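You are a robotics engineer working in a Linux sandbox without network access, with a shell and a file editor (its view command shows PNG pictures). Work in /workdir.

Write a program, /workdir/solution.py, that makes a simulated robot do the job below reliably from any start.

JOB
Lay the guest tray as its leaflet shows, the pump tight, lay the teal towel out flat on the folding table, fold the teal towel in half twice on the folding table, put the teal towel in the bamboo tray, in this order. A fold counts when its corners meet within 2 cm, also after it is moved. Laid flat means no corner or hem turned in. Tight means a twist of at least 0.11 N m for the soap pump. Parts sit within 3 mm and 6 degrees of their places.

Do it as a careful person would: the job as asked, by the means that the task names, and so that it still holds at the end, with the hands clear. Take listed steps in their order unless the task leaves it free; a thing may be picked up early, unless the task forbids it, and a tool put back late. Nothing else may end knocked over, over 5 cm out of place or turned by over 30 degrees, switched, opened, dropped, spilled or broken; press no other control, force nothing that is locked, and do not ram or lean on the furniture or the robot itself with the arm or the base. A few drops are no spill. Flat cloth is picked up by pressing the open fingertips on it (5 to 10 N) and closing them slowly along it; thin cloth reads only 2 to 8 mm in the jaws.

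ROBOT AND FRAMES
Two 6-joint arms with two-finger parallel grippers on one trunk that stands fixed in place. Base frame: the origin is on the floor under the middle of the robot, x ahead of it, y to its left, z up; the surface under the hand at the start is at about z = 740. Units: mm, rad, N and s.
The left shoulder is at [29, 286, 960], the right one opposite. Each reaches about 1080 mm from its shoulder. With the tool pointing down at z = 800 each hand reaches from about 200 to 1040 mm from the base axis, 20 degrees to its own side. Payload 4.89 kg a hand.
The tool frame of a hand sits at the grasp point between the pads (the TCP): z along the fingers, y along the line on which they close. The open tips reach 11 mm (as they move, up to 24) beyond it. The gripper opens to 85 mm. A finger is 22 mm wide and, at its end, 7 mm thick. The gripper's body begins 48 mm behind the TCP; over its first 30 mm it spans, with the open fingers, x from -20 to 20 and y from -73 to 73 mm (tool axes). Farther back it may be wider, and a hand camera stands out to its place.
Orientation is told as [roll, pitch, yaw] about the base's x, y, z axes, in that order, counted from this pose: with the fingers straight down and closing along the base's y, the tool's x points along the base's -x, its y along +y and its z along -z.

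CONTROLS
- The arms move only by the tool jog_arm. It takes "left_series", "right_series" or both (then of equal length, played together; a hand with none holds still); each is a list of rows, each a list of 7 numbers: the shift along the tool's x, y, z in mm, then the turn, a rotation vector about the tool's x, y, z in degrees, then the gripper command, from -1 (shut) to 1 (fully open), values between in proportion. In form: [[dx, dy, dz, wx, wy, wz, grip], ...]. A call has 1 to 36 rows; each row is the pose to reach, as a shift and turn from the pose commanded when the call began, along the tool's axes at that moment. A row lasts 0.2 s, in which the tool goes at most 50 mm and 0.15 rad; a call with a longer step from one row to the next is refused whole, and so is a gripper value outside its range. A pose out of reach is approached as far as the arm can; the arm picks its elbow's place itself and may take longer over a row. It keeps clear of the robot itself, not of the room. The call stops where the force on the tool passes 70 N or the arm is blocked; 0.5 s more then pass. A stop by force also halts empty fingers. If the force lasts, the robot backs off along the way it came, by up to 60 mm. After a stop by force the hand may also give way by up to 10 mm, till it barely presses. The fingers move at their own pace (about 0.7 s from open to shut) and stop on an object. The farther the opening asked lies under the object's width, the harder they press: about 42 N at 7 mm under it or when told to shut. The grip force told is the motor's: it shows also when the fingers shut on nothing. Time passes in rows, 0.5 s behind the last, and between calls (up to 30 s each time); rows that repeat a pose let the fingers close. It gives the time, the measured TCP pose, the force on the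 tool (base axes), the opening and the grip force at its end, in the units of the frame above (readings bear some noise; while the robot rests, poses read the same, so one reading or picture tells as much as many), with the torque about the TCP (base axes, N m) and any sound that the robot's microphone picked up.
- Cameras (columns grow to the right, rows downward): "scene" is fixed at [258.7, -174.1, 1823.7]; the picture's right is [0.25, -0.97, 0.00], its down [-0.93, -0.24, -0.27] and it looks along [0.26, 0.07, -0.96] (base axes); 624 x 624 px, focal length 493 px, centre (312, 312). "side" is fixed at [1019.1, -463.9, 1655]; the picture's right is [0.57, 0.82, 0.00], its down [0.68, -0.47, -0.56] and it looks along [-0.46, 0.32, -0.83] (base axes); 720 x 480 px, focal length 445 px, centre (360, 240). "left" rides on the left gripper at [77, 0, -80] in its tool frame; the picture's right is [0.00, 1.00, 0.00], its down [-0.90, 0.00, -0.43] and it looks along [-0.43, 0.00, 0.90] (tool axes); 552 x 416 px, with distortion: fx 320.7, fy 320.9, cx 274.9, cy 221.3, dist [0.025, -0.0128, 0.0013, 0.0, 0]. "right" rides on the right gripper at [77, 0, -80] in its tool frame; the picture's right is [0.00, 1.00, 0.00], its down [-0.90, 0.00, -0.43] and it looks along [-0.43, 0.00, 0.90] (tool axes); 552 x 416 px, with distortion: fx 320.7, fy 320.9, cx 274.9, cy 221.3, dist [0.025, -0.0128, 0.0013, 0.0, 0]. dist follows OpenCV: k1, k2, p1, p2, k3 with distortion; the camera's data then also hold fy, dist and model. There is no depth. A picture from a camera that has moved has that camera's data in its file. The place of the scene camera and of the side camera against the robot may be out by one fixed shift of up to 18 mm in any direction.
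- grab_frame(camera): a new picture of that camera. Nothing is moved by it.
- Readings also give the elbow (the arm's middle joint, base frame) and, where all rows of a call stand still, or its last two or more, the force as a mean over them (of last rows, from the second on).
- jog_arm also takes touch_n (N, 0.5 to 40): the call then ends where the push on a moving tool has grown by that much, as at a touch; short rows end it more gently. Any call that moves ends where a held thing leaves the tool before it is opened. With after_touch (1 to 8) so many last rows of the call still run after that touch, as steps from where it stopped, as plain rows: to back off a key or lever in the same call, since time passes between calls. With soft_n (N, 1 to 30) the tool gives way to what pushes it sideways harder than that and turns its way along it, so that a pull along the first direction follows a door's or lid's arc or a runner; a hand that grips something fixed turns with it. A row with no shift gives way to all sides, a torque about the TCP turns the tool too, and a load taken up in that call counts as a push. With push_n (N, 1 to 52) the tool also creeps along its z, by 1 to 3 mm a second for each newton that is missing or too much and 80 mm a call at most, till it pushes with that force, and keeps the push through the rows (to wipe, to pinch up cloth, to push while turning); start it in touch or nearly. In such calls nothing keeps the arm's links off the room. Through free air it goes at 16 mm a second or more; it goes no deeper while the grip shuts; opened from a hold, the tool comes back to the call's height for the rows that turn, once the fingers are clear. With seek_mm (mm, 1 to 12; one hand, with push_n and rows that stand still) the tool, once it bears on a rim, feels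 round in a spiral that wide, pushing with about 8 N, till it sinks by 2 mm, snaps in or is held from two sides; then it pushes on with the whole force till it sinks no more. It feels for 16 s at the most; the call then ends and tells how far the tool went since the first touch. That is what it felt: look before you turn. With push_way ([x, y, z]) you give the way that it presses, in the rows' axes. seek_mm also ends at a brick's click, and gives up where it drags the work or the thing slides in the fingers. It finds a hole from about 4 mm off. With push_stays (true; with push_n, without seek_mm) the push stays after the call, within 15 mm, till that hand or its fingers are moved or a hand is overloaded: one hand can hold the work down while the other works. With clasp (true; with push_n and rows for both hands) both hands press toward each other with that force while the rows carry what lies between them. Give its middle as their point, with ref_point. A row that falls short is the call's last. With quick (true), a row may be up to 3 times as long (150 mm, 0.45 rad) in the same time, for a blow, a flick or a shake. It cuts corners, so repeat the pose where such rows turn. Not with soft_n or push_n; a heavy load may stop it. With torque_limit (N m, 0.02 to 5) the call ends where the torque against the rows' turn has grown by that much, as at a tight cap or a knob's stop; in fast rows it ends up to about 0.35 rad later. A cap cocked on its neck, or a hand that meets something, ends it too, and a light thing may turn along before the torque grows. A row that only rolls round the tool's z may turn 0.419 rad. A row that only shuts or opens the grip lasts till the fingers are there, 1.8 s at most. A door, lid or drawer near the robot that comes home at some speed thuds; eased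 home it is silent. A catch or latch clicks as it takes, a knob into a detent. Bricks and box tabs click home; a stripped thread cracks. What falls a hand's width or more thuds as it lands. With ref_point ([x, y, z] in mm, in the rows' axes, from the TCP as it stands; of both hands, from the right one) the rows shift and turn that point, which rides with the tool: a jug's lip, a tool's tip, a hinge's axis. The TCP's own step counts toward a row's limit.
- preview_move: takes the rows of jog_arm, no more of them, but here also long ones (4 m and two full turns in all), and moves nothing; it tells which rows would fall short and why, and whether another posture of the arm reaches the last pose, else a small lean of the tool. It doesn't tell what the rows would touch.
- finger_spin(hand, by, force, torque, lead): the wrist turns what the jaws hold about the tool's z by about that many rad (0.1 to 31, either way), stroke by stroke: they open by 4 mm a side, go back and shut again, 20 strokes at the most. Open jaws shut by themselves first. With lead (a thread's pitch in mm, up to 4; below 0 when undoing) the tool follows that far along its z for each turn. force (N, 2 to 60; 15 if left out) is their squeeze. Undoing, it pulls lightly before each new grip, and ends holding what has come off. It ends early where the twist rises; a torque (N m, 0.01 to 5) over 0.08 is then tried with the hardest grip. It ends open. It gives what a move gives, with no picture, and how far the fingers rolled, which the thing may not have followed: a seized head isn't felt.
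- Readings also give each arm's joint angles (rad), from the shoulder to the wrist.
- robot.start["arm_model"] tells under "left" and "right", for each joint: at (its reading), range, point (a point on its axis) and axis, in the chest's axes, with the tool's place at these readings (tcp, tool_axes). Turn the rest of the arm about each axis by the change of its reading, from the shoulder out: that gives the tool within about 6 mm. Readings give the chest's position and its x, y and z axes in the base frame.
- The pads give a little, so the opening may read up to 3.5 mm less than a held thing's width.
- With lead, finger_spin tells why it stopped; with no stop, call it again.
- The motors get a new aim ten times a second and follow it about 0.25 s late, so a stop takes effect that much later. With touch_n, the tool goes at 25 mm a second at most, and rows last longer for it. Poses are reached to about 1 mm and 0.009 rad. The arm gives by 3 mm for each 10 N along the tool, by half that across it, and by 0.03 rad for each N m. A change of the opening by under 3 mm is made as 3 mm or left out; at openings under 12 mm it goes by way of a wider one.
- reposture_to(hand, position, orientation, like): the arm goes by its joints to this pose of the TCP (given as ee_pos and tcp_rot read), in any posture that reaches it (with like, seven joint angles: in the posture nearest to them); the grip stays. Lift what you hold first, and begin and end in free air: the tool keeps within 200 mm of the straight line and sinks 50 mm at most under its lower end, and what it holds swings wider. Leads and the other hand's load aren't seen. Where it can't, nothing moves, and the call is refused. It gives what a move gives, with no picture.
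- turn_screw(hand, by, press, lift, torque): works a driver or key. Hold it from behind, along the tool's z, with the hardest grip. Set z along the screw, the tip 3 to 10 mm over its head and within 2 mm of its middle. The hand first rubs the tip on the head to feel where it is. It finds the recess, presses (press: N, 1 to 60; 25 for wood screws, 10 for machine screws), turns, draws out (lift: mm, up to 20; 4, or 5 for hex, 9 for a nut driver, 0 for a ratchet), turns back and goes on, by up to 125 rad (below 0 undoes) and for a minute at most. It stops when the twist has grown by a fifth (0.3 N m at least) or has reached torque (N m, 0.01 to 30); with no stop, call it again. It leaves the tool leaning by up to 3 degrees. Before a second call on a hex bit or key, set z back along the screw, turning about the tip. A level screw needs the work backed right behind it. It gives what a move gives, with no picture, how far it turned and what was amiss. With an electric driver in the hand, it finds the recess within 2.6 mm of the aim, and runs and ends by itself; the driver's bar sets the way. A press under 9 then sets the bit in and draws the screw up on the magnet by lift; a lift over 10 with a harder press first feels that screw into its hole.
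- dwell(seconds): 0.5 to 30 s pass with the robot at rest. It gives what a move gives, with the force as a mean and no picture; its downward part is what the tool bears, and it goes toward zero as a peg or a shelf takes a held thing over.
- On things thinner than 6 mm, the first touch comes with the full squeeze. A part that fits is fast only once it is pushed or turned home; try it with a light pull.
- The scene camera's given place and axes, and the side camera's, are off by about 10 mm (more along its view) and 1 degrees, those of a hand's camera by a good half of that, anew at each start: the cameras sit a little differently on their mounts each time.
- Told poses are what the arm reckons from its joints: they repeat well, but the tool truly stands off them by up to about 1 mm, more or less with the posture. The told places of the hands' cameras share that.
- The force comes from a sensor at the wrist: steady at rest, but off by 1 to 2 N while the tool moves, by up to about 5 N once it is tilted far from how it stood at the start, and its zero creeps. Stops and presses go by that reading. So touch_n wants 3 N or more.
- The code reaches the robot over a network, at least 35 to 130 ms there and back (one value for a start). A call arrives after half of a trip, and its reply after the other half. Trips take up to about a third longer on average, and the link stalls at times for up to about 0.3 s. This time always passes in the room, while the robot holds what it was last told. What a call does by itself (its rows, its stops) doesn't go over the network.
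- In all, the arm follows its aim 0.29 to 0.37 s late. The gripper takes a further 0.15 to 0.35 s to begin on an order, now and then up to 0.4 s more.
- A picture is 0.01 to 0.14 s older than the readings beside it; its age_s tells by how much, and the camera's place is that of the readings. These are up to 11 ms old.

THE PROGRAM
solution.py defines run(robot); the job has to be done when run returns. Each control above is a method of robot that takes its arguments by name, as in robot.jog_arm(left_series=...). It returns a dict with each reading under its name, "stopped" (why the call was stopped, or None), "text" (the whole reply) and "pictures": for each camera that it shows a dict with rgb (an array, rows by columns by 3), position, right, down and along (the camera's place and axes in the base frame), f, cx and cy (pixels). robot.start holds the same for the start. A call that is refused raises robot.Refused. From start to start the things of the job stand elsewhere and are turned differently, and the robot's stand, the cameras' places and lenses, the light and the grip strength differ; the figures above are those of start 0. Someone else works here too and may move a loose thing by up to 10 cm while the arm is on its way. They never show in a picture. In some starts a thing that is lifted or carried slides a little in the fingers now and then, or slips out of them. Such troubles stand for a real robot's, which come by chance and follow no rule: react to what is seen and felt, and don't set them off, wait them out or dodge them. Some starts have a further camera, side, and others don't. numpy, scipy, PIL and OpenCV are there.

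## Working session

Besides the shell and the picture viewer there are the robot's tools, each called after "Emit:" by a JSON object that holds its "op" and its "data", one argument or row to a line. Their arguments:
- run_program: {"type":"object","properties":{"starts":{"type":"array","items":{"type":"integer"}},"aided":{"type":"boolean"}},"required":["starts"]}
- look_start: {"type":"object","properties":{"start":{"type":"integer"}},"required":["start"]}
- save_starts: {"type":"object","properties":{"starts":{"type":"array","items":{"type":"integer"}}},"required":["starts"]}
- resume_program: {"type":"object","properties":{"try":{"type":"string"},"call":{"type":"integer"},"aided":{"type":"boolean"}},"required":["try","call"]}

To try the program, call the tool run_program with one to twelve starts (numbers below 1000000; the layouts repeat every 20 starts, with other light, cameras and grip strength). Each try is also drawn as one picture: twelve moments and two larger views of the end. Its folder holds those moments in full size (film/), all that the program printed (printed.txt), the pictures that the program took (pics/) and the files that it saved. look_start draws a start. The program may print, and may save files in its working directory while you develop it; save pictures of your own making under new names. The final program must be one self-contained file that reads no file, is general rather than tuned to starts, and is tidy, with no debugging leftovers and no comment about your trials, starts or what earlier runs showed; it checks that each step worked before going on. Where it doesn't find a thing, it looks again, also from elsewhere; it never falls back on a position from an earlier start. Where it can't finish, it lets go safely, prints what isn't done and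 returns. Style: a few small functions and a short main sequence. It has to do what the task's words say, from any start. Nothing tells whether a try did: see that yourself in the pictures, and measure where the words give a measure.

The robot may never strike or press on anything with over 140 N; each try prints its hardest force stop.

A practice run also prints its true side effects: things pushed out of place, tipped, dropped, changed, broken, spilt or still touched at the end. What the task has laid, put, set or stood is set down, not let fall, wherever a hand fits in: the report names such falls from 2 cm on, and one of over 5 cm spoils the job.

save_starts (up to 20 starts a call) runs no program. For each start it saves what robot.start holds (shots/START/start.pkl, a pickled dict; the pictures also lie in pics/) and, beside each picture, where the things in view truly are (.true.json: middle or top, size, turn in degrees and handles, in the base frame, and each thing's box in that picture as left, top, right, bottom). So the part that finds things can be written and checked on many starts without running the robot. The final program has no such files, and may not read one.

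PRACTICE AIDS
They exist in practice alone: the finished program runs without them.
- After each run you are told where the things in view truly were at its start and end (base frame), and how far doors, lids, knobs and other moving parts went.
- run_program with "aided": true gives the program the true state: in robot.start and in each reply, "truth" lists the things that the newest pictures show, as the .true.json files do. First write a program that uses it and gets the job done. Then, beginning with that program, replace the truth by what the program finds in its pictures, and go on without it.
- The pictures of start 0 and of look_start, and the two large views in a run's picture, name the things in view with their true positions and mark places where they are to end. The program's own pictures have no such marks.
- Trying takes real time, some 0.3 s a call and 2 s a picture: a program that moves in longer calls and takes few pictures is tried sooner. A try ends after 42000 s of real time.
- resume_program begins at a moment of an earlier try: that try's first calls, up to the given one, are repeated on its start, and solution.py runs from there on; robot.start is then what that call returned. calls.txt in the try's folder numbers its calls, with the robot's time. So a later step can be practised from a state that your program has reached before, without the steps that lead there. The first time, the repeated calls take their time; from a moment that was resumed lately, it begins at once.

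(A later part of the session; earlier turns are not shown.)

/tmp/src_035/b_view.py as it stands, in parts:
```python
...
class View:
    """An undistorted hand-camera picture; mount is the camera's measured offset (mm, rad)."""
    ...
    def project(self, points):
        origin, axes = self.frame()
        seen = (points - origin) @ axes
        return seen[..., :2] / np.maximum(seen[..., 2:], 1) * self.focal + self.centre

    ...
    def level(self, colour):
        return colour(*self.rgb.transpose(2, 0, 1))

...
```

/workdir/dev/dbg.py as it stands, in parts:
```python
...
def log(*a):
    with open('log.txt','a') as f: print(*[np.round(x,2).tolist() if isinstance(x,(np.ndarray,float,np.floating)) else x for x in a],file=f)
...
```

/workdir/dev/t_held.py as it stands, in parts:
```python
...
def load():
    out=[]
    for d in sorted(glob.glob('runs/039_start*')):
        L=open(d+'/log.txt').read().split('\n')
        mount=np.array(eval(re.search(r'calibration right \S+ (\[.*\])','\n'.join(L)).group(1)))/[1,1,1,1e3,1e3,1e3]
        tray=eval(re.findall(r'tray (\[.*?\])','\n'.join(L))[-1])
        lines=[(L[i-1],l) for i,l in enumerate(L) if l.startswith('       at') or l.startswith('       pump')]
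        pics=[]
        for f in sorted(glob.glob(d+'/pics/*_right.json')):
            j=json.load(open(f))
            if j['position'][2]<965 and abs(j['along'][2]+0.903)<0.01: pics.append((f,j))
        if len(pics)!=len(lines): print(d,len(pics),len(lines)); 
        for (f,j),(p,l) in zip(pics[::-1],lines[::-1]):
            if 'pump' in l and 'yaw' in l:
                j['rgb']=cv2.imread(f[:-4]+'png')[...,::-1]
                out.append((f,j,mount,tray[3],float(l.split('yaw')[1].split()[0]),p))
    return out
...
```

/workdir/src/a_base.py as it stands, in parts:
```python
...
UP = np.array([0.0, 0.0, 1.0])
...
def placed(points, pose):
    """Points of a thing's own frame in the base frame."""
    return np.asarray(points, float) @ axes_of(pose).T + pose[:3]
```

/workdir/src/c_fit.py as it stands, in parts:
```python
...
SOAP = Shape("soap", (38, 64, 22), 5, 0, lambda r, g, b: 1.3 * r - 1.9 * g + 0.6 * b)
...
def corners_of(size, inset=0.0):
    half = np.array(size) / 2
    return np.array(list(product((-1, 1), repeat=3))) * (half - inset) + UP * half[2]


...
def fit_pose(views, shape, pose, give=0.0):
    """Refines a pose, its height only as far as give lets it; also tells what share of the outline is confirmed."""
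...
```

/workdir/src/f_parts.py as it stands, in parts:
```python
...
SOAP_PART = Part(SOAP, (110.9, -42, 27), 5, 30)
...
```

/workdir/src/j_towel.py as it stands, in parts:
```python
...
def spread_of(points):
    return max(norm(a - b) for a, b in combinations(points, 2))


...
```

```bash
cd /workdir; sed -i "s/r'\[\\\\d.\]+'/r'\\\\d+\\\\.?\\\\d*'/" dev/folds2.py; grep findall dev/folds2.py; python3 dev/folds.py 035 043 > /tmp/folds.txt; python3 dev/folds2.py; grep '|' /tmp/folds.txt | sort -t: -k4 | cut -c1-150 | head -70; wc -l /tmp/folds.txt
```

```text
        return [float(v) for v in re.findall(r'\d+\.?\d*',l.split('pinched')[1].replace('float64',''))]
  70.14 o03 z2145 R( -4   3) L(  0   7) movedR( 15  -5) L(  7   2) | 2:(  0   7) 3:( -2  15) 4:(  1   2) sp 15 z 751 763
 197.33 o21 z1111 R(  6   4) L(  3   8) movedR( 15  -8) L( 10   4) | 2:(  0   8) 3:(  4  21) 4:(  1   7) sp 21 z 750 763
  77.16 o03 z2141 R( -2   7) L( -2   4) movedR( 13   4) L( 14   3) | 2:( -3   4) 3:( -1  19) 4:(  1   8) sp 19 z 746 761
 198.5  o11 z2333 R( -1   8) L( -0  15) movedR(  7   5) L( 16   8) | 2:( -1  14) 3:(  2  10) 4:(  2  -5) sp 19 z 755 766
  69.18 o01 z1115 R( -0  10) L(  3  11) movedR( 13   0) L( 15   7) | 2:(  4   8) 3:(  1   7) 4:(  2  -7) sp 15 z 754 768
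  77.6  o21 z1111 R(  3   2) L( -3   7) movedR( 10  -3) L( 12   8) | 2:( -5   7) 3:(  4  26) 4:(  2  13) sp 26 z 747 764
 172.18 o31 z3411 R( -2   7) L( -4   6) movedR( 18  -3) L(  7   2) | 2:( -5   5) 3:(  2  16) 4:(  3   3) sp 16 z 758 763
 199.16 o23 z1111 R(-11  12) L( -9  12) movedR( 12   1) L( 16   9) | 2:(-10  11) 3:( -9   9) 4:(  3  -0) sp 17 z 754 764
  60.7  o33 z1111 R( -8   7) L( -0   9) movedR( 13  -6) L(  6  -2) | 2:( -2   8) 3:( -3  11) 4:(  3  -2) sp 14 z 755 772
 193.20 o21 z1523 R( -2   6) L(  5   8) movedR( 11 -10) L(  4  -1) | 2:(  2   5) 3:(  6  29) 4:(  3  16) sp 29 z 755 761
  70.8  o21 z1311 R(  2   2) L(  3   8) movedR(  7  -1) L( 12   9) | 2:(  2   8) 3:(  7  25) 4:(  4  10) sp 26 z 755 761
 198.15 o03 z1111 R( -6  10) L(  1  14) movedR( 19  -8) L( 13   2) | 2:(  1  12) 3:(  0  12) 4:(  5  -1) sp 14 z 753 767
 191.2  o31 z2431 R( -9   8) L(-11  -2) movedR( 23  -8) L( 12  -1) | 2:(-10  -1) 3:( -3  11) 4:(  5  -3) sp 16 z 758 762
  77.24 o31 z1121 R( -7   4) L( -2   8) movedR( 18  -4) L( 13   3) | 2:( -1   8) 3:( -1   6) 4:(  5  -5) sp 14 z 755 767
  62.23 o23 z1111 R( -1   7) L(  1  13) movedR( 14  -6) L( 10   5) | 2:( -1  12) 3:(  2   8) 4:(  6   1) sp 13 z 754 765
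 197.55 o23 z1111 R( -4  11) L(  4  17) movedR( 18 -10) L(  0   0) | 2:(  1  16) 3:(  1  15) 4:(  6   4) sp 16 z 754 767
 193.54 o23 z1121 R(-16   9) L( -9  -2) movedR( 20  -4) L( 17  -4) | 2:( -9  -2) 3:(-15  15) 4:(  6   9) sp 22 z 749 762
  67.3  o31 z3134 R(-10  10) L( -1   6) movedR( 19  -4) L(  2  -4) | 2:( -1   6) 3:( -1   4) 4:(  6  -0) sp  9 z 756 763
 197.16 o23 z1111 R(  6  13) L(  2   6) movedR(  6   5) L( 13   5) | 2:( -0   6) 3:( 13  11) 4:(  6  -2) sp 17 z 755 763
  68.8  o11 z1141 R(-10   8) L( -1  11) movedR( 14  -4) L( 11   5) | 2:( -1  10) 3:( -0   7) 4:(  6  -5) sp 16 z 754 771
  63.12 o21 z1121 R(  2   8) L( 12   6) movedR( 12  -3) L(  7   6) | 2:( 12   6) 3:( 13  22) 4:(  6  13) sp 26 z 749 764
  63.17 o31 z1111 R( -5   9) L(  1  11) movedR( 11  -5) L( 11   5) | 2:(  1  11) 3:(  5  13) 4:(  7   3) sp 14 z 760 767
  65.22 o31 z5111 R( -9   9) L( -1   8) movedR(  5   2) L( 16   9) | 2:( -1   8) 3:(  2  10) 4:(  7   6) sp 10 z 758 763
  70.25 o11 z1141 R( -7  13) L(  5   8) movedR( 13  -1) L( 11  -1) | 2:(  1   8) 3:(  3   8) 4:(  8   0) sp 11 z 757 774
 193.41 o23 z1111 R(  6   8) L(  2   5) movedR( 11  -2) L( 14   3) | 2:(  1   6) 3:( 10  21) 4:(  8   8) sp 23 z 750 766
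 138.20 o13 z3114 R( -7  11) L(  5   4) movedR( 21  -5) L(  7  -5) | 2:(  0   4) 3:(  1   6) 4:(  8  -4) sp 12 z 757 770
 197.39 o21 z1511 R( -6   6) L( -1   1) movedR(  9   2) L( 10   1) | 2:( -3   0) 3:(  3  22) 4:(  9   9) sp 23 z 743 765
 193.48 o23 z1111 R(  6   6) L(  0   8) movedR( 15  -6) L( 14   5) | 2:( -1   7) 3:(  5   5) 4:(  9 -12) sp 21 z 756 769
  61.2  o31 z1161 R( -3  11) L( -1   4) movedR( 17  -7) L(  6  -7) | 2:( -2   3) 3:( -1   2) 4:( -0  -5) sp  8 z 754 766
  69.3  o01 z1313 R(  5   4) L(  1   9) movedR( 13  -4) L(  9   4) | 2:( -0   8) 3:(  3  27) 4:( -0  12) sp 27 z 752 763
 193.60 o13 z1111 R(  3   4) L(  3   9) movedR( 17  -3) L( 11   4) | 2:(  0   9) 3:(  5   7) 4:( -1  -7) sp 16 z 756 768
  69.9  o01 z1215 R(  2   6) L(  1   9) movedR( 15  -6) L(  5  -0) | 2:( -1   8) 3:(  2  24) 4:( -2   7) sp 24 z 755 765
 194.4  o11 z1111 R( -7   8) L( -4   1) movedR( 21  -5) L(  9  -4) | 2:( -5   1) 3:(  1  -1) 4:( -2 -26) sp 27 z 758 764
  70.3  o31 z3111 R( -3   7) L( -9  10) movedR(  8   3) L( 17  13) | 2:( -9  10) 3:( -3  13) 4:( -3   1) sp 14 z 757 763
 195.2  o01 z3213 R(  6   6) L( -2   7) movedR( 18 -11) L(  3  -1) | 2:( -3   7) 3:(  1   8) 4:( -4  -9) sp 17 z 758 762
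 194.15 o33 z1462 R( -6  10) L(-10   4) movedR( 17  -1) L( 16  -2) | 2:( -9   2) 3:( -5  -3) 4:( -4 -13) sp 16 z 761 768
  65.16 o23 z1521 R(  1   6) L(-12  -2) movedR( 18  -3) L(  9  -3) | 2:(-13  -3) 3:( -2  17) 4:( -5  -1) sp 23 z 759 764
 172.6  o01 z5114 R(  9   3) L(  1   8) movedR( 18  -9) L(  8   0) | 2:(  0   5) 3:(  4   9) 4:( -6 -11) sp 22 z 758 758
 186.3  o01 z3131 R( -2   9) L(-14   2) movedR( 19  -8) L(  6  -6) | 2:(-14   2) 3:(-10   7) 4:( -7  -9) sp 16 z 750 765
 193.25 o21 z3434 R( 11  -0) L( -5  -5) movedR( 16  -5) L(  9  -1) | 2:( -7  -5) 3:(  6   5) 4:( -9 -16) sp 26 z 757 761
  73.3  o31 z1131 R( -9  18) L(  4   9) movedR( 16   1) L( 11   1) | 2:(  1  10) 3:(  3   8) 4:( 13  11) sp 17 z 758 763
  62.14 o23 z1513 R( -9  10) L(  2  14) movedR( 14  -5) L(  8   1) | 2:(  1  13) 3:( -0   5) 4:( 14  -3) sp 21 z 758 767
 193.14 o13 z1122 R(-11  10) L(  6   4) movedR( 22  -4) L( 10  -5) | 2:(  4   4) 3:(  6   6) 4:( 17  -3) sp 17 z 760 770
64 /tmp/folds.txt
```

```bash
cd /workdir; cat > /tmp/reg.py <<'E'
import pickle,glob,numpy as np
exec(''.join(open(f).read() for f in sorted(glob.glob('/workdir/src/*.py'))))
np.set_printoptions(precision=1,suppress=True,linewidth=200)
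F=[f for f in pickle.load(open('/tmp/folds.pkl','rb')) if 'c2' in f]
rows=[]
for f in F:
    R=f['R']; c1=f['c1'][:,:2]; c2=f['c2'][:,:2]
    r=R@(c1[1]-c1[0]); l=R@(c1[2]-c1[3])
    y2,y3,y4=[R@(c2[k]-c2[3]) for k in (2,1,0)]
    er=R@(f['upper']['right']-f['lower']['right'])
    rows.append([f['first']%2,*r,*l,*er,f['p2'][0]-740,f['p2'][1],f['c1'][1,2]-740,f['c1'][0,2]-740,*y3,*y4,y3[1]-y4[1]+r[1],spread_of(c2)])
A=np.array(rows); A=A[np.argsort(A[:,14])]
print('par Rx Ry Lx Ly eRx eRy pz pw zu zl y3x y3y y4x y4y gain sp')
print(A)
print(np.corrcoef(A.T)[[12,14,15]].round(2)*100)
for p in (0,1): print(p,(A[:,0]==p).sum(),A[A[:,0]==p].mean(0),A[A[:,0]==p].std(0),sep='\n')
E
python3 /tmp/reg.py
```

```text
par Rx Ry Lx Ly eRx eRy pz pw zu zl y3x y3y y4x y4y gain sp
[[  1.   -6.7   8.3  -4.    1.2  -3.   10.5  27.9  11.2  14.    3.    1.   -1.   -2.1 -25.9  33.2  27.3]
 [  0.   11.   -0.1  -4.6  -5.4  14.    1.5  28.9   8.8  15.    3.    5.6   5.5  -8.7 -15.8  21.2  25.6]
 [  1.   -5.7  10.2  -9.9   4.3  -4.   11.5  28.1  10.8   9.    3.   -5.1  -2.9  -4.4 -12.9  20.2  15.8]
 [  0.    6.1   5.9   0.2   8.    7.5   5.5  29.1   9.2  19.    3.    5.1   4.9   8.7 -12.2  23.   21.5]
 [  0.    9.2   3.4   0.5   8.   12.    5.5  28.3  10.8  20.    9.    3.6   8.8  -5.7 -10.6  22.8  21.5]
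 [  0.   -1.7   9.1 -13.9   2.4   2.5  10.   28.1  10.6  24.    3.   -9.8   7.3  -7.3  -8.8  25.1  16.3]
 [  0.    6.1   6.   -1.8   7.4   7.   10.5  27.7  11.6  20.    6.    1.4   7.9  -3.5  -8.5  22.4  17.1]
 [  1.    3.    4.    3.    9.   -0.5   6.5  27.9  11.2  14.    3.    5.    7.   -1.   -7.   18.   16. ]
 [  0.   -0.1  10.    2.9  11.    3.    9.5  29.7   8.   22.    3.    0.9   7.    2.1  -7.   24.   15.1]
 [  1.   -6.9   4.1  -1.8   8.   -8.    7.   28.5  10.9  12.    3.   -0.9   6.    4.9  -5.1  15.3  14.3]
 [  1.   -2.8  11.1  -0.9   4.   -2.   10.   27.8   9.9  10.    3.   -1.    2.   -0.1  -5.   18.1   8.2]
 [  1.   -1.1   8.   -0.3  15.    0.    8.   28.3   6.3  15.    3.    1.8  10.    2.1  -5.   23.   19.2]
 [  1.  -10.5   8.4  -0.6  11.   -8.5   7.5  28.4   8.   16.    3.   -0.4   7.    6.3  -4.7  20.1  16.2]
 [  1.   -7.   11.    5.    4.   -4.5  15.5  28.7   7.6  18.    4.    1.    6.    8.   -4.   21.   12.2]
 [  0.   -8.7  10.5   2.1  14.2  -7.   12.   28.4   7.5  18.    3.   -0.3   5.   14.2  -3.1  18.6  20.8]
 [  1.  -11.   10.    6.    4.  -10.5   9.   28.6  10.3  10.    3.    6.    6.   17.   -3.   19.   17.3]
 [  1.   -8.5   8.5 -10.9  -1.7  -9.   10.   28.9   8.8   7.    4.   -2.7  10.9   5.2  -2.7  22.   15.7]
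 [  0.    5.9  13.    2.    6.    1.5   1.   27.8   6.8  19.    3.   12.9  11.1   6.   -2.   26.1  17. ]
 [  1.   -8.2   6.7  -0.3   9.  -10.   11.5  28.1   8.8  18.    3.   -3.3  10.9   3.1  -1.9  19.5  14.3]
 [  0.   -5.9  10.1   1.2  14.   -4.5  10.5  29.6   9.4  13.    3.    0.2  12.    5.   -1.1  23.2  13.9]
 [  0.    1.3   6.  -12.1  -2.5   2.5   5.5  28.7   8.7  16.    3.   -2.2  17.1  -5.   -0.8  23.8  23.3]
 [  1.   -9.6  10.4  -0.8   6.   -9.   13.   28.2  12.3  13.    7.   -0.8   4.    6.   -0.2  14.6   9.2]
 [  0.  -10.6  12.4  -8.6  12.3  -8.5  13.   28.9   7.7  17.    3.   -8.7   9.3   3.   -0.1  21.8  17. ]
 [  1.   -7.   13.    5.    8.   -8.5  12.   28.5   8.5  12.    3.    3.    8.    8.    0.   21.   10.6]
 [  0.   -1.    7.    1.1  13.   -1.5   9.5  27.6  11.9  20.    3.    2.    8.    6.    1.   14.   13. ]
 [  1.   -3.5   7.3  -9.3   9.7  -3.    8.5  28.1   7.9   9.    6.   -3.   13.3  -2.9   1.2  19.3  13.6]
 [  0.   -3.9   3.1   0.1   7.   -3.    3.5  28.8   8.8  16.    3.   -1.7  15.    1.    2.   16.1  15.1]
 [  1.   -1.5   7.1  -3.6   6.2  -1.   11.   27.8   9.7   9.    4.    2.   15.9   3.2   2.8  20.2  16. ]
 [  1.   -4.8   9.1   1.2  11.   -5.    8.5  28.3   7.6   8.    3.    5.3  12.9   7.1   2.9  19.1  13.9]
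 [  0.   -3.5  11.2   3.7  16.9  -1.   11.5  28.    7.2  23.    3.    0.6  15.    6.2   3.7  22.4  16. ]
 [  1.   -9.2   8.8  -1.2   8.  -10.5  15.   28.9   7.2  11.   11.    1.8  10.    6.9   6.1  12.7  10.2]
 [  0.    6.1   3.9   3.1   8.    9.    3.   28.7   8.4  18.    3.    4.3  20.9   1.1   7.   17.9  21.4]
 [  0.    2.2   5.9   1.4   9.    3.5   5.5  28.6   9.2  21.    3.    2.   23.9  -1.7   7.1  22.8  24. ]
 [  0.    6.3   7.8   2.2   4.9  11.    6.   28.6   9.9  20.    3.    9.8  20.6   8.3   7.7  20.7  22.8]
 [  0.   -2.2   7.3  -1.5   4.2   0.5   5.   28.6   8.1  21.    4.   -0.9  19.2   0.9   8.   18.6  19.2]
 [  0.   -5.6   6.4  -0.9   1.1  -4.    7.5  28.6   8.   22.    3.    3.3  21.8   8.5   8.5  19.7  22.6]
 [  0.  -15.8   9.3  -9.   -1.8 -14.    9.5  28.5   8.4  14.    3.  -14.7  15.3   6.2   8.9  15.8  21.8]
 [  0.    2.1   1.9   3.4   7.8   0.5   5.5  28.7   8.8  11.    3.    7.3  24.7   3.5   9.8  16.7  25.7]
 [  1.   -9.   18.    4.    9.   -6.5  16.   27.7  11.2   9.    3.    3.    8.   13.   11.   15.   17. ]
 [  0.    5.3   3.6   0.7   9.    2.    8.   28.4   8.   18.    3.    3.   26.9  -0.1  12.   18.4  27. ]
 [  0.    2.5   7.9  12.4   6.3   5.    8.5  29.6   7.6  15.    3.   13.4  22.2   5.8  12.7  17.4  25.9]
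 [  0.    3.1   1.8  -2.6   7.2   4.    4.5  28.7   8.4  17.    3.    4.4  25.8   1.7  12.9  14.7  26.2]
 [  0.   -1.6   6.1   4.6   7.7   1.    5.5  31.1   7.7   8.    3.    6.1  28.6   3.1  15.8  19.   29.3]]
[[-52.  31. -40.  22.   3.  28. -42.  41. -42.  14. -13.  30. 100.  -0.  83. -24.  57.]
 [-28.  -5.  -1.  32.  17.  -8.  -6.  30. -37.  -6.  -5.  19.  83.  35. 100. -60.  21.]
 [-10.  21.  12. -22. -13.  28. -11.  -3.  -5.  28. -20.  -0. -24. -33. -60. 100.  22.]]
0
25
[ 0.   0.3  6.8 -0.5  7.   1.7  7.1 28.7  8.8 17.9  3.4  1.9 15.4  2.4  1.9 20.2 20.8]
[0.  6.3 3.4 5.5 5.2 6.4 3.2 0.7 1.3 3.7 1.3 6.2 7.5 5.4 8.6 3.3 4.5]
1
18
[ 1.  -6.1  9.1 -1.1  7.  -5.8 10.6 28.3  9.3 11.9  4.   0.7  7.4  4.5 -3.  19.5 14.8]
[0.  3.6 3.1 4.9 3.8 3.5 2.8 0.4 1.7 3.3 2.  3.  4.7 5.3 7.6 4.2 4.2]
```

View /workdir/view/a.png

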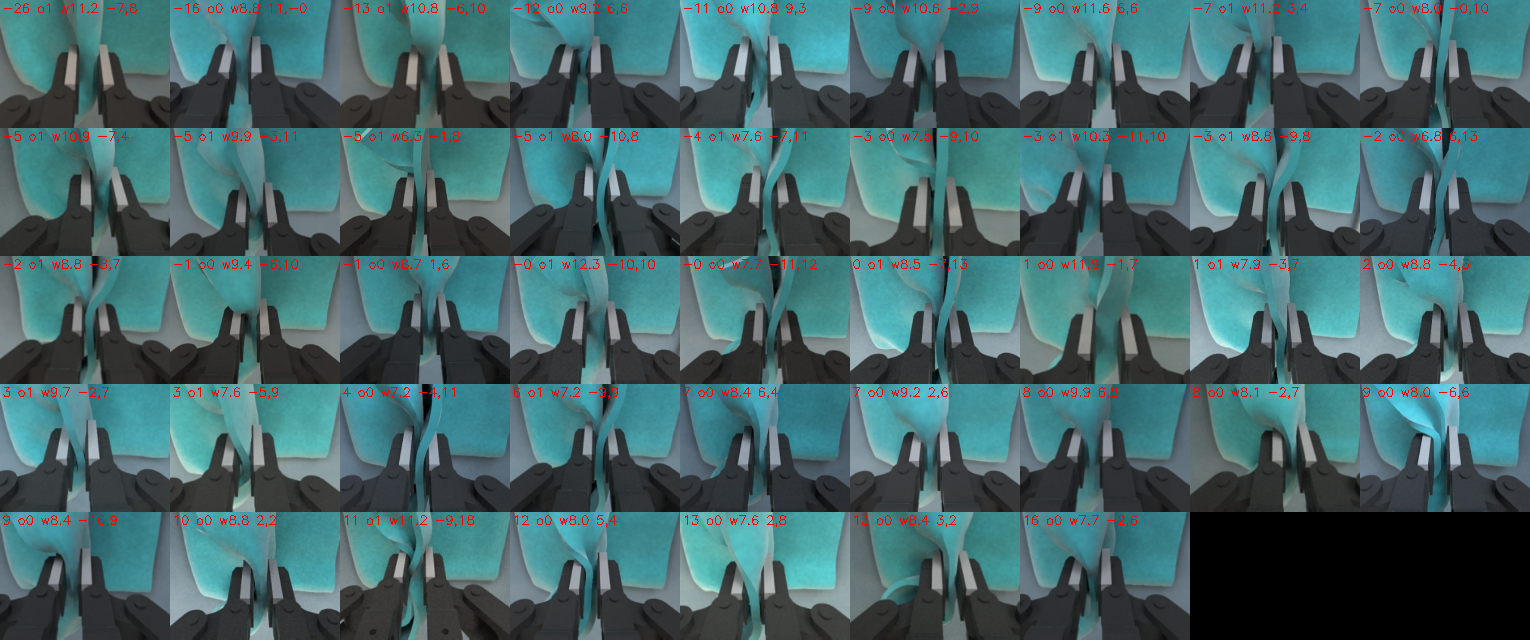

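```bash
cd /workdir; cat >> /tmp/reg.py <<'E'
names='par Rx Ry Lx Ly eRx eRy pz pw zu zl'.split()
for target in (12,14):
  for feats in (['pw'],['pw','eRy'],['pw','eRx'],['pw','eRx','eRy'],['pw','par'],['pw','Ly'],['pw','Ly','eRy','eRx']):
    X=np.c_[A[:,[names.index(n) for n in feats]],np.ones(len(A))]; y=A[:,target]
    b=np.linalg.lstsq(X,y,rcond=None)[0]
    H=X@np.linalg.pinv(X); loo=(y-X@b)/(1-np.diag(H))
    print(target,feats,b.round(2),'sd',y.std().round(1),'loo',loo.std().round(1))
# simulate: shift moving layers by delta
def rate(delta,lim):
    ok=0
    for f,d in zip(F,delta):
        c=f['c2'][:,:2]@f['R'].T; c[:2,1]+=d; ok+=spread_of(c)<lim
    return ok
B=np.array(rows)
for k in (0,1,1.5,2,2.5):
  for ky in (0,0.5):
    print(k,ky,[rate(d0+k*(B[:,8]-9)+ky*(B[:,6]-8.5),17) for d0 in (-6,-4,-2,0,2)])
E
python3 /tmp/reg.py | tail -24
```

```text
12 ['pw'] [-2.1 31.2] sd 7.6 loo 7.2
12 ['pw', 'eRy'] [-1.8 -0.8 35.4] sd 7.6 loo 6.8
12 ['pw', 'eRx'] [-2.2  0.3 32.4] sd 7.6 loo 6.9
12 ['pw', 'eRx', 'eRy'] [-1.9  0.1 -0.6 35. ] sd 7.6 loo 6.9
12 ['pw', 'par'] [-1.7 -7.  30.3] sd 7.6 loo 6.4
12 ['pw', 'Ly'] [-2.2 -0.1 32.1] sd 7.6 loo 7.3
12 ['pw', 'Ly', 'eRy', 'eRx'] [-1.9  0.1 -0.7  0.1 34.2] sd 7.6 loo 7.1
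14 ['pw'] [-2.1 18.8] sd 8.5 loo 8.4
14 ['pw', 'eRy'] [-2.1  0.  18.8] sd 8.5 loo 8.7
14 ['pw', 'eRx'] [-2.1 -0.1 18.5] sd 8.5 loo 8.6
14 ['pw', 'eRx', 'eRy'] [-2.  -0.1 -0.2 19.2] sd 8.5 loo 8.8
14 ['pw', 'par'] [-1.9 -3.8 18.3] sd 8.5 loo 8.3
14 ['pw', 'Ly'] [-2.   0.2 16.4] sd 8.5 loo 8.6
14 ['pw', 'Ly', 'eRy', 'eRx'] [-1.8  0.2 -0.3 -0.2 16.9] sd 8.5 loo 9.0
0 0 [np.int64(15), np.int64(16), np.int64(18), np.int64(20), np.int64(19)]
0 0.5 [np.int64(16), np.int64(19), np.int64(22), np.int64(20), np.int64(20)]
1 0 [np.int64(15), np.int64(18), np.int64(20), np.int64(20), np.int64(21)]
1 0.5 [np.int64(17), np.int64(18), np.int64(20), np.int64(21), np.int64(21)]
1.5 0 [np.int64(13), np.int64(20), np.int64(19), np.int64(19), np.int64(21)]
1.5 0.5 [np.int64(14), np.int64(19), np.int64(20), np.int64(21), np.int64(21)]
2 0 [np.int64(13), np.int64(20), np.int64(19), np.int64(18), np.int64(20)]
2 0.5 [np.int64(14), np.int64(20), np.int64(19), np.int64(19), np.int64(21)]
2.5 0 [np.int64(14), np.int64(19), np.int64(19), np.int64(18), np.int64(19)]
2.5 0.5 [np.int64(16), np.int64(20), np.int64(18), np.int64(18), np.int64(18)]
```

```bash
cd /workdir; cat dev/logs.sh; cat runs/043_start1001/log.txt | cut -c1-200 | tail -40; ls runs/043_start1001/pics | tail -20; cat dev/dbg.py dev/rec.py dev/full.py
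```

```text
#!/bin/bash
# usage: logs.sh RUN [egrep pattern] [width]
for d in $(ls -d /workdir/runs/$1_start* | sort -V); do echo "== ${d##*/}"; grep -v "^{" $d/log.txt | grep -E "${2:-.}" | cut -c1-${3:-150}; done
 656.0 tray [641.96, -247.41, 740.0, -0.01] 0.93
 662.6 seated soap [-3.91, 1.22, 8.97, 0.37] 0.69
 662.6 trouble lay_part Trouble('the soap does not sit in its place') 
 681.6 tray [641.9, -247.38, 740.0, -0.01] 0.93
 688.2 locate soap right (38, 64, 22) [752.96, -290.27, 770.14, -0.01] 0.83
 717.8 locate soap right (38, 64, 22) [582.06, 212.46, 743.94, -0.01] 1.0
 742.4 inserted soap [-0.02, -0.27, 4.4]
 754.1 tray [642.06, -247.36, 740.0, -0.01] 0.92
 760.7 seated soap [-3.99, -0.25, 6.22, 0.03] 0.66
 760.7 trouble lay_part Trouble('the soap does not sit in its place') 
 779.8 tray [641.88, -247.39, 740.0, -0.01] 0.92
 786.4 locate soap right (38, 64, 22) [752.76, -291.22, 768.81, -0.01] 0.81
 803.5 trouble lay_part Trouble('stopped in row 3 (right hand): the held thing left the tool; the commanded pose is now the measured one') 
 825.1 tray [642.08, -247.45, 740.0, -0.01] 0.93
 831.7 locate soap right (38, 64, 22) [751.99, -294.04, 767.75, -0.0] 0.71
 867.0 locate soap right (38, 64, 22) [576.9, 230.77, 744.64, -0.0] 0.99
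 877.5 width 0.0 38
 879.5 trouble lay_part Trouble('the fingers did not close on the thing') 
 901.1 tray [642.18, -247.49, 740.0, -0.01] 0.92
 911.1 locate soap left (22, 64, 38) [493.45, 265.86, 726.09, -0.07, 0.14, 0.01] 0.68
 915.9 locate soap left (38, 64, 22) [488.6, 266.41, 742.59, -0.07] 0.93
 945.9 locate soap right (38, 64, 22) [656.21, 211.53, 742.53, -0.08] 1.0
 966.2 inserted soap [0.02, 0.57, 3.0]
 978.0 tray [641.98, -247.51, 740.0, -0.01] 0.92
 984.6 seated soap [-3.35, 0.18, 6.38, -0.21] 0.66
 984.6 trouble lay_part Trouble('the soap does not sit in its place') 
1005.9 tray [641.9, -247.44, 740.0, -0.01] 0.92
1012.4 locate soap right (22, 64, 38) [681.56, -160.17, 734.66, 1.8, 0.12, 0.32] 0.77
1017.5 locate soap right (38, 64, 22) [769.68, -317.69, 703.95, -0.01] 0.52
1023.4 locate soap right (38, 64, 22) [709.22, -193.82, 752.86, 0.23] 0.33
1036.0 locate soap left (38, 64, 22) [933.27, -75.06, 751.65, -0.21] 0.39
1046.3 trouble lay_part Trouble('the soap is not seen well enough to be gripped') 
1067.0 tray [642.05, -247.32, 740.0, -0.01] 0.93
1073.7 locate soap right (38, 64, 22) [675.22, -153.64, 744.06, -1.58] 0.4
1085.9 locate soap right (38, 64, 22) [753.38, -290.4, 767.43, -0.0] 0.83
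1090.5 locate soap right (38, 64, 22) [753.1, -290.51, 768.65, -0.01] 0.82
1118.1 inserted soap [-0.21, 0.48, 1.6]
1129.9 tray [642.16, -247.6, 740.0, -0.01] 0.93
1136.5 seated soap [-3.59, 1.69, 5.19, -0.06] 0.69
1136.5 trouble lay_part Trouble('the soap does not sit in its place') 
638_right.json
638_right.png
640_right.json
640_right.png
663_right.json
663_right.png
665_right.json
665_right.png
667_right.json
667_right.png
669_right.json
669_right.png
675_left.json
675_left.png
676_right.json
676_right.png
678_left.json
678_left.png
679_right.json
679_right.png


# ---- development aids
import pickle
def log(*a):
    with open('log.txt','a') as f: print(*[np.round(x,2).tolist() if isinstance(x,(np.ndarray,float,np.floating)) else x for x in a],file=f)
def st(rig,h,tag=''):
    l=rig.state; log(tag,h,'t',l['time_s'],l[h+'_ee_pos'],l[h+'_tcp_rot'],'F',l[h+'_wrist_force'],'T',l[h+'_ft_torque'],'w',l[h+'_gripper_width'],l[h+'_grasp_force'],(l['stopped'] or '')[:90],{k:v for k,v in l.items() if 'sound' in k or 'heard' in k} or '')
TRUTH={}
def truth(rig,cam='scene'):
    r=rig.robot.grab_frame(camera=cam); t=r.get('truth') or []
    for x in (t['things'] if isinstance(t,dict) else t):
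        if 'centre' in x: TRUTH[x['name']]=x
    return TRUTH
def tpose(t): return np.array([*t['centre'][:2],t['foot_top_z'][0],np.radians(t['yaw']+90)])
def tshow(rig,*names,cam='scene'):
    truth(rig,cam)
    for n in names: log('  truth',n,{k:v for k,v in TRUTH.get(n,{}).items() if k not in('name','size','box')})
RIG=[]
def note(*a): log('%6.1f'%RIG[0].state['time_s'],*a)
_init=Rig.__init__
def _i(s,r): _init(s,r); RIG[:]=[s]
Rig.__init__=_i
def tbrief(rig,*names,cam='scene'):
    truth(rig,cam)
    for n in names:
        t=TRUTH.get(n)
        if t: log('   truth',n,t['centre'],'yaw',t['yaw']+90,'tilt',t.get('tilt'),t['foot_top_z'])
_note=note
def note(*a):
    _note(*a)
    if a[0] in ('stroke','dropped') or (a[0]=='sought' and len(a)>3):
        rig=RIG[0]; h=min(HANDS,key=lambda h:rig.position(h)[2]); truth(rig,h) if rig.robot.start.get('truth') else None
        if 'soap pump' not in TRUTH: return
        t=TRUTH['soap pump']; b=TRUTH['square soap bottle']
        log('       pump',np.round(np.array(t['centre'][:2])+8.5*heading(np.radians(t['yaw']+90))-b['centre'][:2],0),'yaw',wrap(t['yaw']-b['yaw'],360),'tilt',t['tilt'],t['foot_top_z'],'bottle',b['centre'],np.round(rig.position(h)[:2]-b['centre'][:2],1))


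DATA=[]
_look=Rig.look
def look(rig,hand):
    r=rig.robot.grab_frame(camera=hand); t=r.get('truth') or []
    rig.tw=next((x for x in (t['things'] if isinstance(t,dict) else t) if x['name']=='teal towel'),getattr(rig,'tw',None))
    v=View(r['pictures'][hand],rig.mount[hand],shut=rig.width(hand)<40); rig.views=getattr(rig,'views',[])[-1:]+[v]
    return v
Rig.look=look
def record(rig,outline,**k):
    spot=outline.mean(0) if k.get('act')=='tray' else rig.spot; cells=table_grid(spot,300,1.5); ims=[]
    for v in rig.views:
        px=v.project(np.insert(cells,2,TABLE+4,axis=2)); ims.append(np.uint8(v.sample(v.rgb,px)*(v.sample(v.clear,px)>0.99)[...,None]))
    DATA.append(dict(outline=outline,spot=spot,tw=rig.tw,ims=ims,t=rig.state['time_s'],**k)); pickle.dump(DATA,open('data.pkl','wb'))
    DATA[-1]['views']=[(v.told,v.mount.copy(),v.focal,v.centre,np.uint8(v.rgb)) for v in rig.views]
    pickle.dump(DATA,open('data.pkl','wb'))
    note('seen',k.get('act'),'open',rig.tw['lies_open'],'top',rig.tw['top_z'],'sides',np.round(sides_of(outline)),np.array(rig.tw['own_corners']).astype(int).tolist())

SHOTS=[]
def shot(rig,tag,hands,**k):
    return {h:rig.look(h) for h in hands}
_record=record
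def record(rig,outline,**k):
    if getattr(rig,'tw',None) is None:
        note('seen',k.get('act'),np.round(sides_of(outline)),{a:np.round(b).tolist() if not isinstance(b,dict) else {h:np.round(v).tolist() for h,v in b.items()} for a,b in k.items() if a in('lower','upper','pile','gap')}); return
    _record(rig,outline,**k)
    if k.get('act') in ('fold1','fold2','tray'):
        c=np.array(rig.tw['own_corners'])[:,:2]; d=np.sort([norm(a-b) for a,b in combinations(c,2)])
        note('TRUE',k['act'],d[1] if k['act']=='fold1' else d[-1])
```

```bash
cd /workdir; grep -h "seated" runs/04[0-3]_start*/log.txt runs/035_start*/log.txt 2>/dev/null | awk '{print $3}' | sort | uniq -c; grep "seated soap" runs/04[0-3]_start*/log.txt runs/035_start*/log.txt | cut -c1-150; for d in runs/043_start*; do echo $d $(tail -1 $d/log.txt | cut -c1-60) $(grep -c "flat?" $d/log.txt) $(grep -c "trouble fold_and" $d/log.txt); done
```

```text
     48 bottle
     36 dish
     40 soap
runs/040_start200/log.txt: 819.6 seated soap [0.02, 0.52, 0.25, -0.03] 0.83
runs/040_start201/log.txt:1223.8 seated soap [0.61, -0.38, 0.59, 0.09] 0.67
runs/040_start202/log.txt: 647.5 seated soap [0.28, 0.13, 0.72, 0.58] 0.73
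runs/040_start203/log.txt: 998.8 seated soap [0.21, 0.59, 0.4, 0.33] 0.83
runs/040_start204/log.txt: 420.2 seated soap [0.02, 0.06, -0.12, -0.51] 0.67
runs/040_start205/log.txt: 927.0 seated soap [-1.22, 0.71, 0.54, 0.29] 0.83
runs/040_start206/log.txt:1317.1 seated soap [-1.63, -0.65, 0.73, 0.73] 0.84
runs/040_start207/log.txt: 641.3 seated soap [-0.33, -0.67, 0.97, 0.54] 0.83
runs/040_start208/log.txt: 381.3 seated soap [1.63, -0.36, 0.93, 0.35] 0.78
runs/040_start209/log.txt: 687.4 seated soap [-1.03, 0.47, 1.0, 0.69] 0.83
runs/040_start210/log.txt: 492.5 seated soap [-0.34, 0.49, 1.1, 0.01] 0.83
runs/040_start216/log.txt: 538.0 seated soap [0.33, 0.54, 1.09, 0.65] 0.83
runs/043_start1001/log.txt: 599.3 seated soap [-3.69, -0.48, 6.78, -0.41] 0.7
runs/043_start1001/log.txt: 662.6 seated soap [-3.91, 1.22, 8.97, 0.37] 0.69
runs/043_start1001/log.txt: 760.7 seated soap [-3.99, -0.25, 6.22, 0.03] 0.66
runs/043_start1001/log.txt: 984.6 seated soap [-3.35, 0.18, 6.38, -0.21] 0.66
runs/043_start1001/log.txt:1136.5 seated soap [-3.59, 1.69, 5.19, -0.06] 0.69
runs/043_start138/log.txt:1083.2 seated soap [-0.07, 0.51, 0.07, -0.04] 0.66
runs/043_start172/log.txt: 753.1 seated soap [-0.06, 0.37, -1.03, 0.22] 0.73
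runs/043_start186/log.txt:1354.5 seated soap [1.75, 0.2, 0.66, 0.15] 0.83
runs/043_start191/log.txt: 379.3 seated soap [-0.79, 0.44, 1.14, -0.03] 0.83
runs/043_start193/log.txt: 797.8 seated soap [-0.39, -0.01, -0.54, -0.55] 0.68
runs/043_start194/log.txt: 593.5 seated soap [0.87, -0.06, 0.66, 0.62] 0.77
runs/043_start195/log.txt: 963.7 seated soap [0.91, 1.16, 1.31, 0.05] 0.83
runs/043_start197/log.txt: 674.0 seated soap [-0.79, 0.29, 0.44, 0.65] 0.83
runs/043_start198/log.txt: 721.3 seated soap [-0.48, -0.15, 0.76, -0.43] 0.8
runs/043_start199/log.txt:1045.7 seated soap [-0.67, -0.67, 0.65, 1.2] 0.83
runs/043_start4/log.txt: 652.6 seated soap [-0.36, 0.3, 0.91, -0.25] 0.83
runs/035_start60/log.txt: 379.9 seated soap [0.77, -0.85, 0.81, 0.03] 0.83
runs/035_start61/log.txt: 630.0 seated soap [-0.03, -0.44, 0.99, 0.33] 0.83
runs/035_start62/log.txt: 400.3 seated soap [-2.0, -0.59, 1.09, -0.41] 0.83
runs/035_start63/log.txt: 492.7 seated soap [-3.93, 0.83, 6.7, -0.23] 0.75
runs/035_start63/log.txt: 561.2 seated soap [1.01, 1.28, 1.17, -0.08] 0.66
runs/035_start65/log.txt: 432.5 seated soap [-0.71, 0.11, 0.74, 0.62] 0.83
runs/035_start67/log.txt: 383.2 seated soap [-0.2, -0.01, 1.31, -0.35] 0.83
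runs/035_start68/log.txt: 534.4 seated soap [-1.37, 1.03, -0.43, -0.04] 0.83
runs/035_start69/log.txt: 640.0 seated soap [-0.6, -0.6, 1.07, -0.03] 0.83
runs/035_start70/log.txt: 489.6 seated soap [-1.88, -0.35, 1.37, 0.71] 0.83
runs/035_start73/log.txt: 538.7 seated soap [0.02, -0.09, 0.69, -0.83] 0.77
runs/035_start77/log.txt: 554.8 seated soap [0.27, 1.05, 0.76, 0.42] 0.84
runs/043_start1001 1136.5 trouble lay_part Trouble('the soap does not sit in it 0 0
runs/043_start138 2007.9 done the towel folded and in the tray 21 1
runs/043_start172 1613.7 done the towel folded and in the tray 16 3
runs/043_start186 1612.4 done the towel folded and in the tray 4 0
runs/043_start191 594.4 done the towel folded and in the tray 3 0
runs/043_start193 3316.4 done the towel folded and in the tray 47 8
runs/043_start194 1344.1 done the towel folded and in the tray 13 2
runs/043_start195 1185.3 done the towel folded and in the tray 3 0
runs/043_start197 3081.2 done the towel folded and in the tray 44 12
runs/043_start198 1461.3 done the towel folded and in the tray 13 2
runs/043_start199 1862.3 done the towel folded and in the tray 15 3
runs/043_start4 2687.0 trouble fold_and_stow Trouble('the towel is not to be 31 14
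```

```bash
cd /workdir; ls runs/043_start1001/pics | grep -E "^6(5|6)" ; cat runs/043_start1001/pics/669_right.json | head -c 1500; cat > /tmp/ts.py <<'E'
import pickle,glob,json,sys,cv2,numpy as np
exec(''.join(open(f).read() for f in sorted(glob.glob('/workdir/src/*.py'))))
d='runs/043_start1001/pics/'
print([l for l in open('runs/043_start1001/log.txt') if 'calib' in l])
mount=np.array(eval([l for l in open('runs/043_start1001/log.txt') if 'calibration right' in l][0].split(' ',4)[-1].split(']')[0].split('[')[-1].join('[]')))/[1,1,1,1000,1000,1000]
def load(n):
    p=json.load(open(d+n+'.json')); p['rgb']=cv2.imread(d+n+'.png')[...,::-1]; return View(p,mount)
views=[load('669_right'),load('667_right')]
tray=np.array([642.16,-247.6,740,-0.01]); part=SOAP_PART
showing = part.shape._replace(size=np.subtract(part.shape.size, UP * part.rim))
goal = np.r_[placed(part.place, tray) + UP * part.rim, tray[3]]
pose,share=fit_pose(views,showing,goal,1); print(pose-goal,share)
ims=[]
for v in views:
    c=v.project(goal[:3]).astype(int); im=np.uint8(v.rgb[...,::-1]); lv=v.level(SOAP.colour); lv=cv2.cvtColor(np.uint8(np.clip(128+2*lv,0,255)),cv2.COLOR_GRAY2BGR)
    for I in (im,lv):
        I=cv2.resize(I[c[1]-60:c[1]+60,c[0]-70:c[0]+70],None,fx=4,fy=4,interpolation=cv2.INTER_CUBIC)
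        for P,col in ((goal,(0,255,0)),(pose,(0,0,255))):
            for q in v.project(placed(corners_of(showing.size),P)): cv2.circle(I,tuple(((q-c+[70,60])*4+2).astype(int)),2,col,-1)
        ims.append(I)
cv2.imwrite('view/a.png',np.vstack([np.hstack(ims[:2]),np.hstack(ims[2:])]))
E
python3 /tmp/ts.py
```

```text
663_right.json
663_right.png
665_right.json
665_right.png
667_right.json
667_right.png
669_right.json
669_right.png
{"position": [740.5, -290.9, 1029.7], "right": [-0.0, 1.0, -0.0021], "down": [0.9573, 0.0005, 0.2892], "along": [0.2892, -0.002, -0.9573], "f": 320.7, "cx": 274.9, "cy": 221.3, "fy": 320.9, "dist": [0.025, -0.0128, 0.0013, 0.0, 0], "model": "radial", "age_s": 0.027}['  24.4 calibration right 1.0 [0.87, 2.03, -1.11, 4.59, 2.02, 4.16] 1\n', '  43.6 calibration left 0.71 [1.32, 3.33, -0.46, -5.95, 10.43, -3.23] 3\n']
[-3.61503583e+00  1.61736776e+00  5.19403729e+00 -1.59913261e-03] 0.6938775510204082
```

View /workdir/view/a.png

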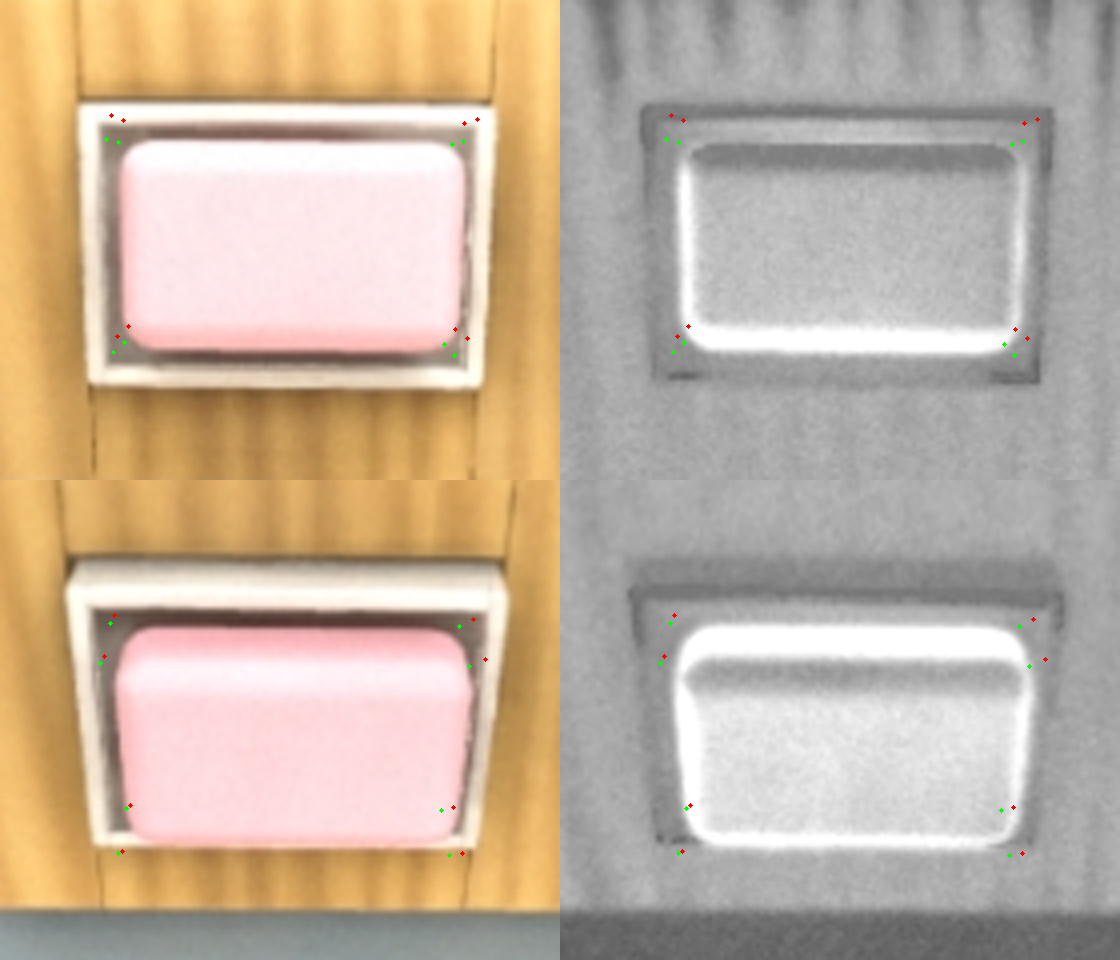

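```bash
cd /workdir; sed -n 660,672p runs/043_start1001/calls.txt | cut -c1-150; cat > /tmp/ts2.py <<'E'
import pickle,glob,json,sys,cv2,re,numpy as np
exec(''.join(open(f).read() for f in sorted(glob.glob('/workdir/src/*.py'))))
np.set_printoptions(precision=1,suppress=True,linewidth=220)
cases=[]
for d in sorted(glob.glob('runs/0[34]*_start*')):
    try: L=open(d+'/log.txt').read().split('\n')
    except FileNotFoundError: continue
    cal=[l for l in L if 'calibration right' in l]
    if not cal: continue
    mount=np.array(eval(cal[-1][cal[-1].index('['):cal[-1].index(']')+1]))/[1,1,1,1000,1000,1000]
    C=[l for l in open(d+'/calls.txt') if 'grab_frame' in l]
    for i,l in enumerate(L):
        if ' seated ' in l and ' tray ' in L[i-1]:
            t=float(l.split()[0]); tray=np.array(eval(L[i-1][L[i-1].index('['):L[i-1].index(']')+1]))
            ns=[int(c.split()[0].strip(':')) for c in C if float(re.findall(r'\d+\.\d+',c)[0])<=t+0.06][-2:][::-1]
            cases.append((d,l.split()[2],mount,tray,ns,l))
pickle.dump(cases,open('/tmp/cases.pkl','wb')); print(len(cases),cases[-1])
E
python3 /tmp/ts2.py
```

```text
200 ('runs/043_start4', 'soap', array([-1.4, -0.6,  3. ,  0. , -0. ,  0. ]), array([ 551.6, -265.4,  740. ,   -0.1]), [343, 341], ' 652.6 seated soap [-0.36, 0.3, 0.91, -0.25] 0.83')
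```

```bash
cd /workdir; cat > /tmp/ts3.py <<'E'
import pickle,glob,json,sys,cv2,re,numpy as np
exec(''.join(open(f).read() for f in sorted(glob.glob('/workdir/src/*.py'))))
np.set_printoptions(precision=1,suppress=True,linewidth=220)
cols=[SOAP.colour, lambda r,g,b: 2.3*r-1.9*g+0.6*b, lambda r,g,b: 1.8*r-1.9*g+0.6*b, lambda r,g,b: 1.5*r-1.9*g+0.6*b]
for d,name,mount,tray,ns,l in pickle.load(open('/tmp/cases.pkl','rb')):
    if name!='soap': continue
    def load(n):
        f=d+'/pics/%03d_right'%n; p=json.load(open(f+'.json')); p['rgb']=cv2.imread(f+'.png')[...,::-1]; return View(p,mount)
    try: views=[load(n) for n in ns]
    except Exception as e: continue
    part=SOAP_PART; out=[]
    for col in cols:
        showing = part.shape._replace(size=np.subtract(part.shape.size, UP * part.rim),colour=col)
        goal = np.r_[placed(part.place, tray) + UP * part.rim, tray[3]]
        pose,share=fit_pose(views,showing,goal,1); out.append('%5.1f %4.1f %4.1f %4.1f s%.2f'%(*((pose-goal)*[1,1,1,57.3]),share))
    print(d[5:].ljust(14),' | '.join(out))
E
python3 /tmp/ts3.py
```

```text
040_start206     0.0  0.0  0.0  0.0 s0.00 |  -7.3 -4.8 15.3 -0.6 s0.67 |  -7.5 -5.0 16.5 -0.6 s0.63 |  -6.0 -5.2  5.0 -1.6 s0.08
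040_start210     0.0  0.0  0.0  0.0 s0.00 |  -1.0  0.3 -0.9 -0.3 s0.70 |  -0.6 -4.3 -0.6 -0.7 s0.58 |   0.9 -0.9 -26.5 -1.3 s0.17
043_start191     0.0  0.0  0.0  0.0 s0.00 |  -0.8 -0.6  0.0 -0.0 s0.60 |  -1.0 -1.1  0.7  0.5 s0.53 |   3.9  6.4 -0.9  0.2 s0.09
043_start4       0.0  0.0  0.0  0.0 s0.00 |   1.2 41.2 113.1 -0.5 s0.25 |  -1.7 38.3 146.2 -0.4 s0.23 |   0.4  4.4 -1.6  1.2 s0.00
```

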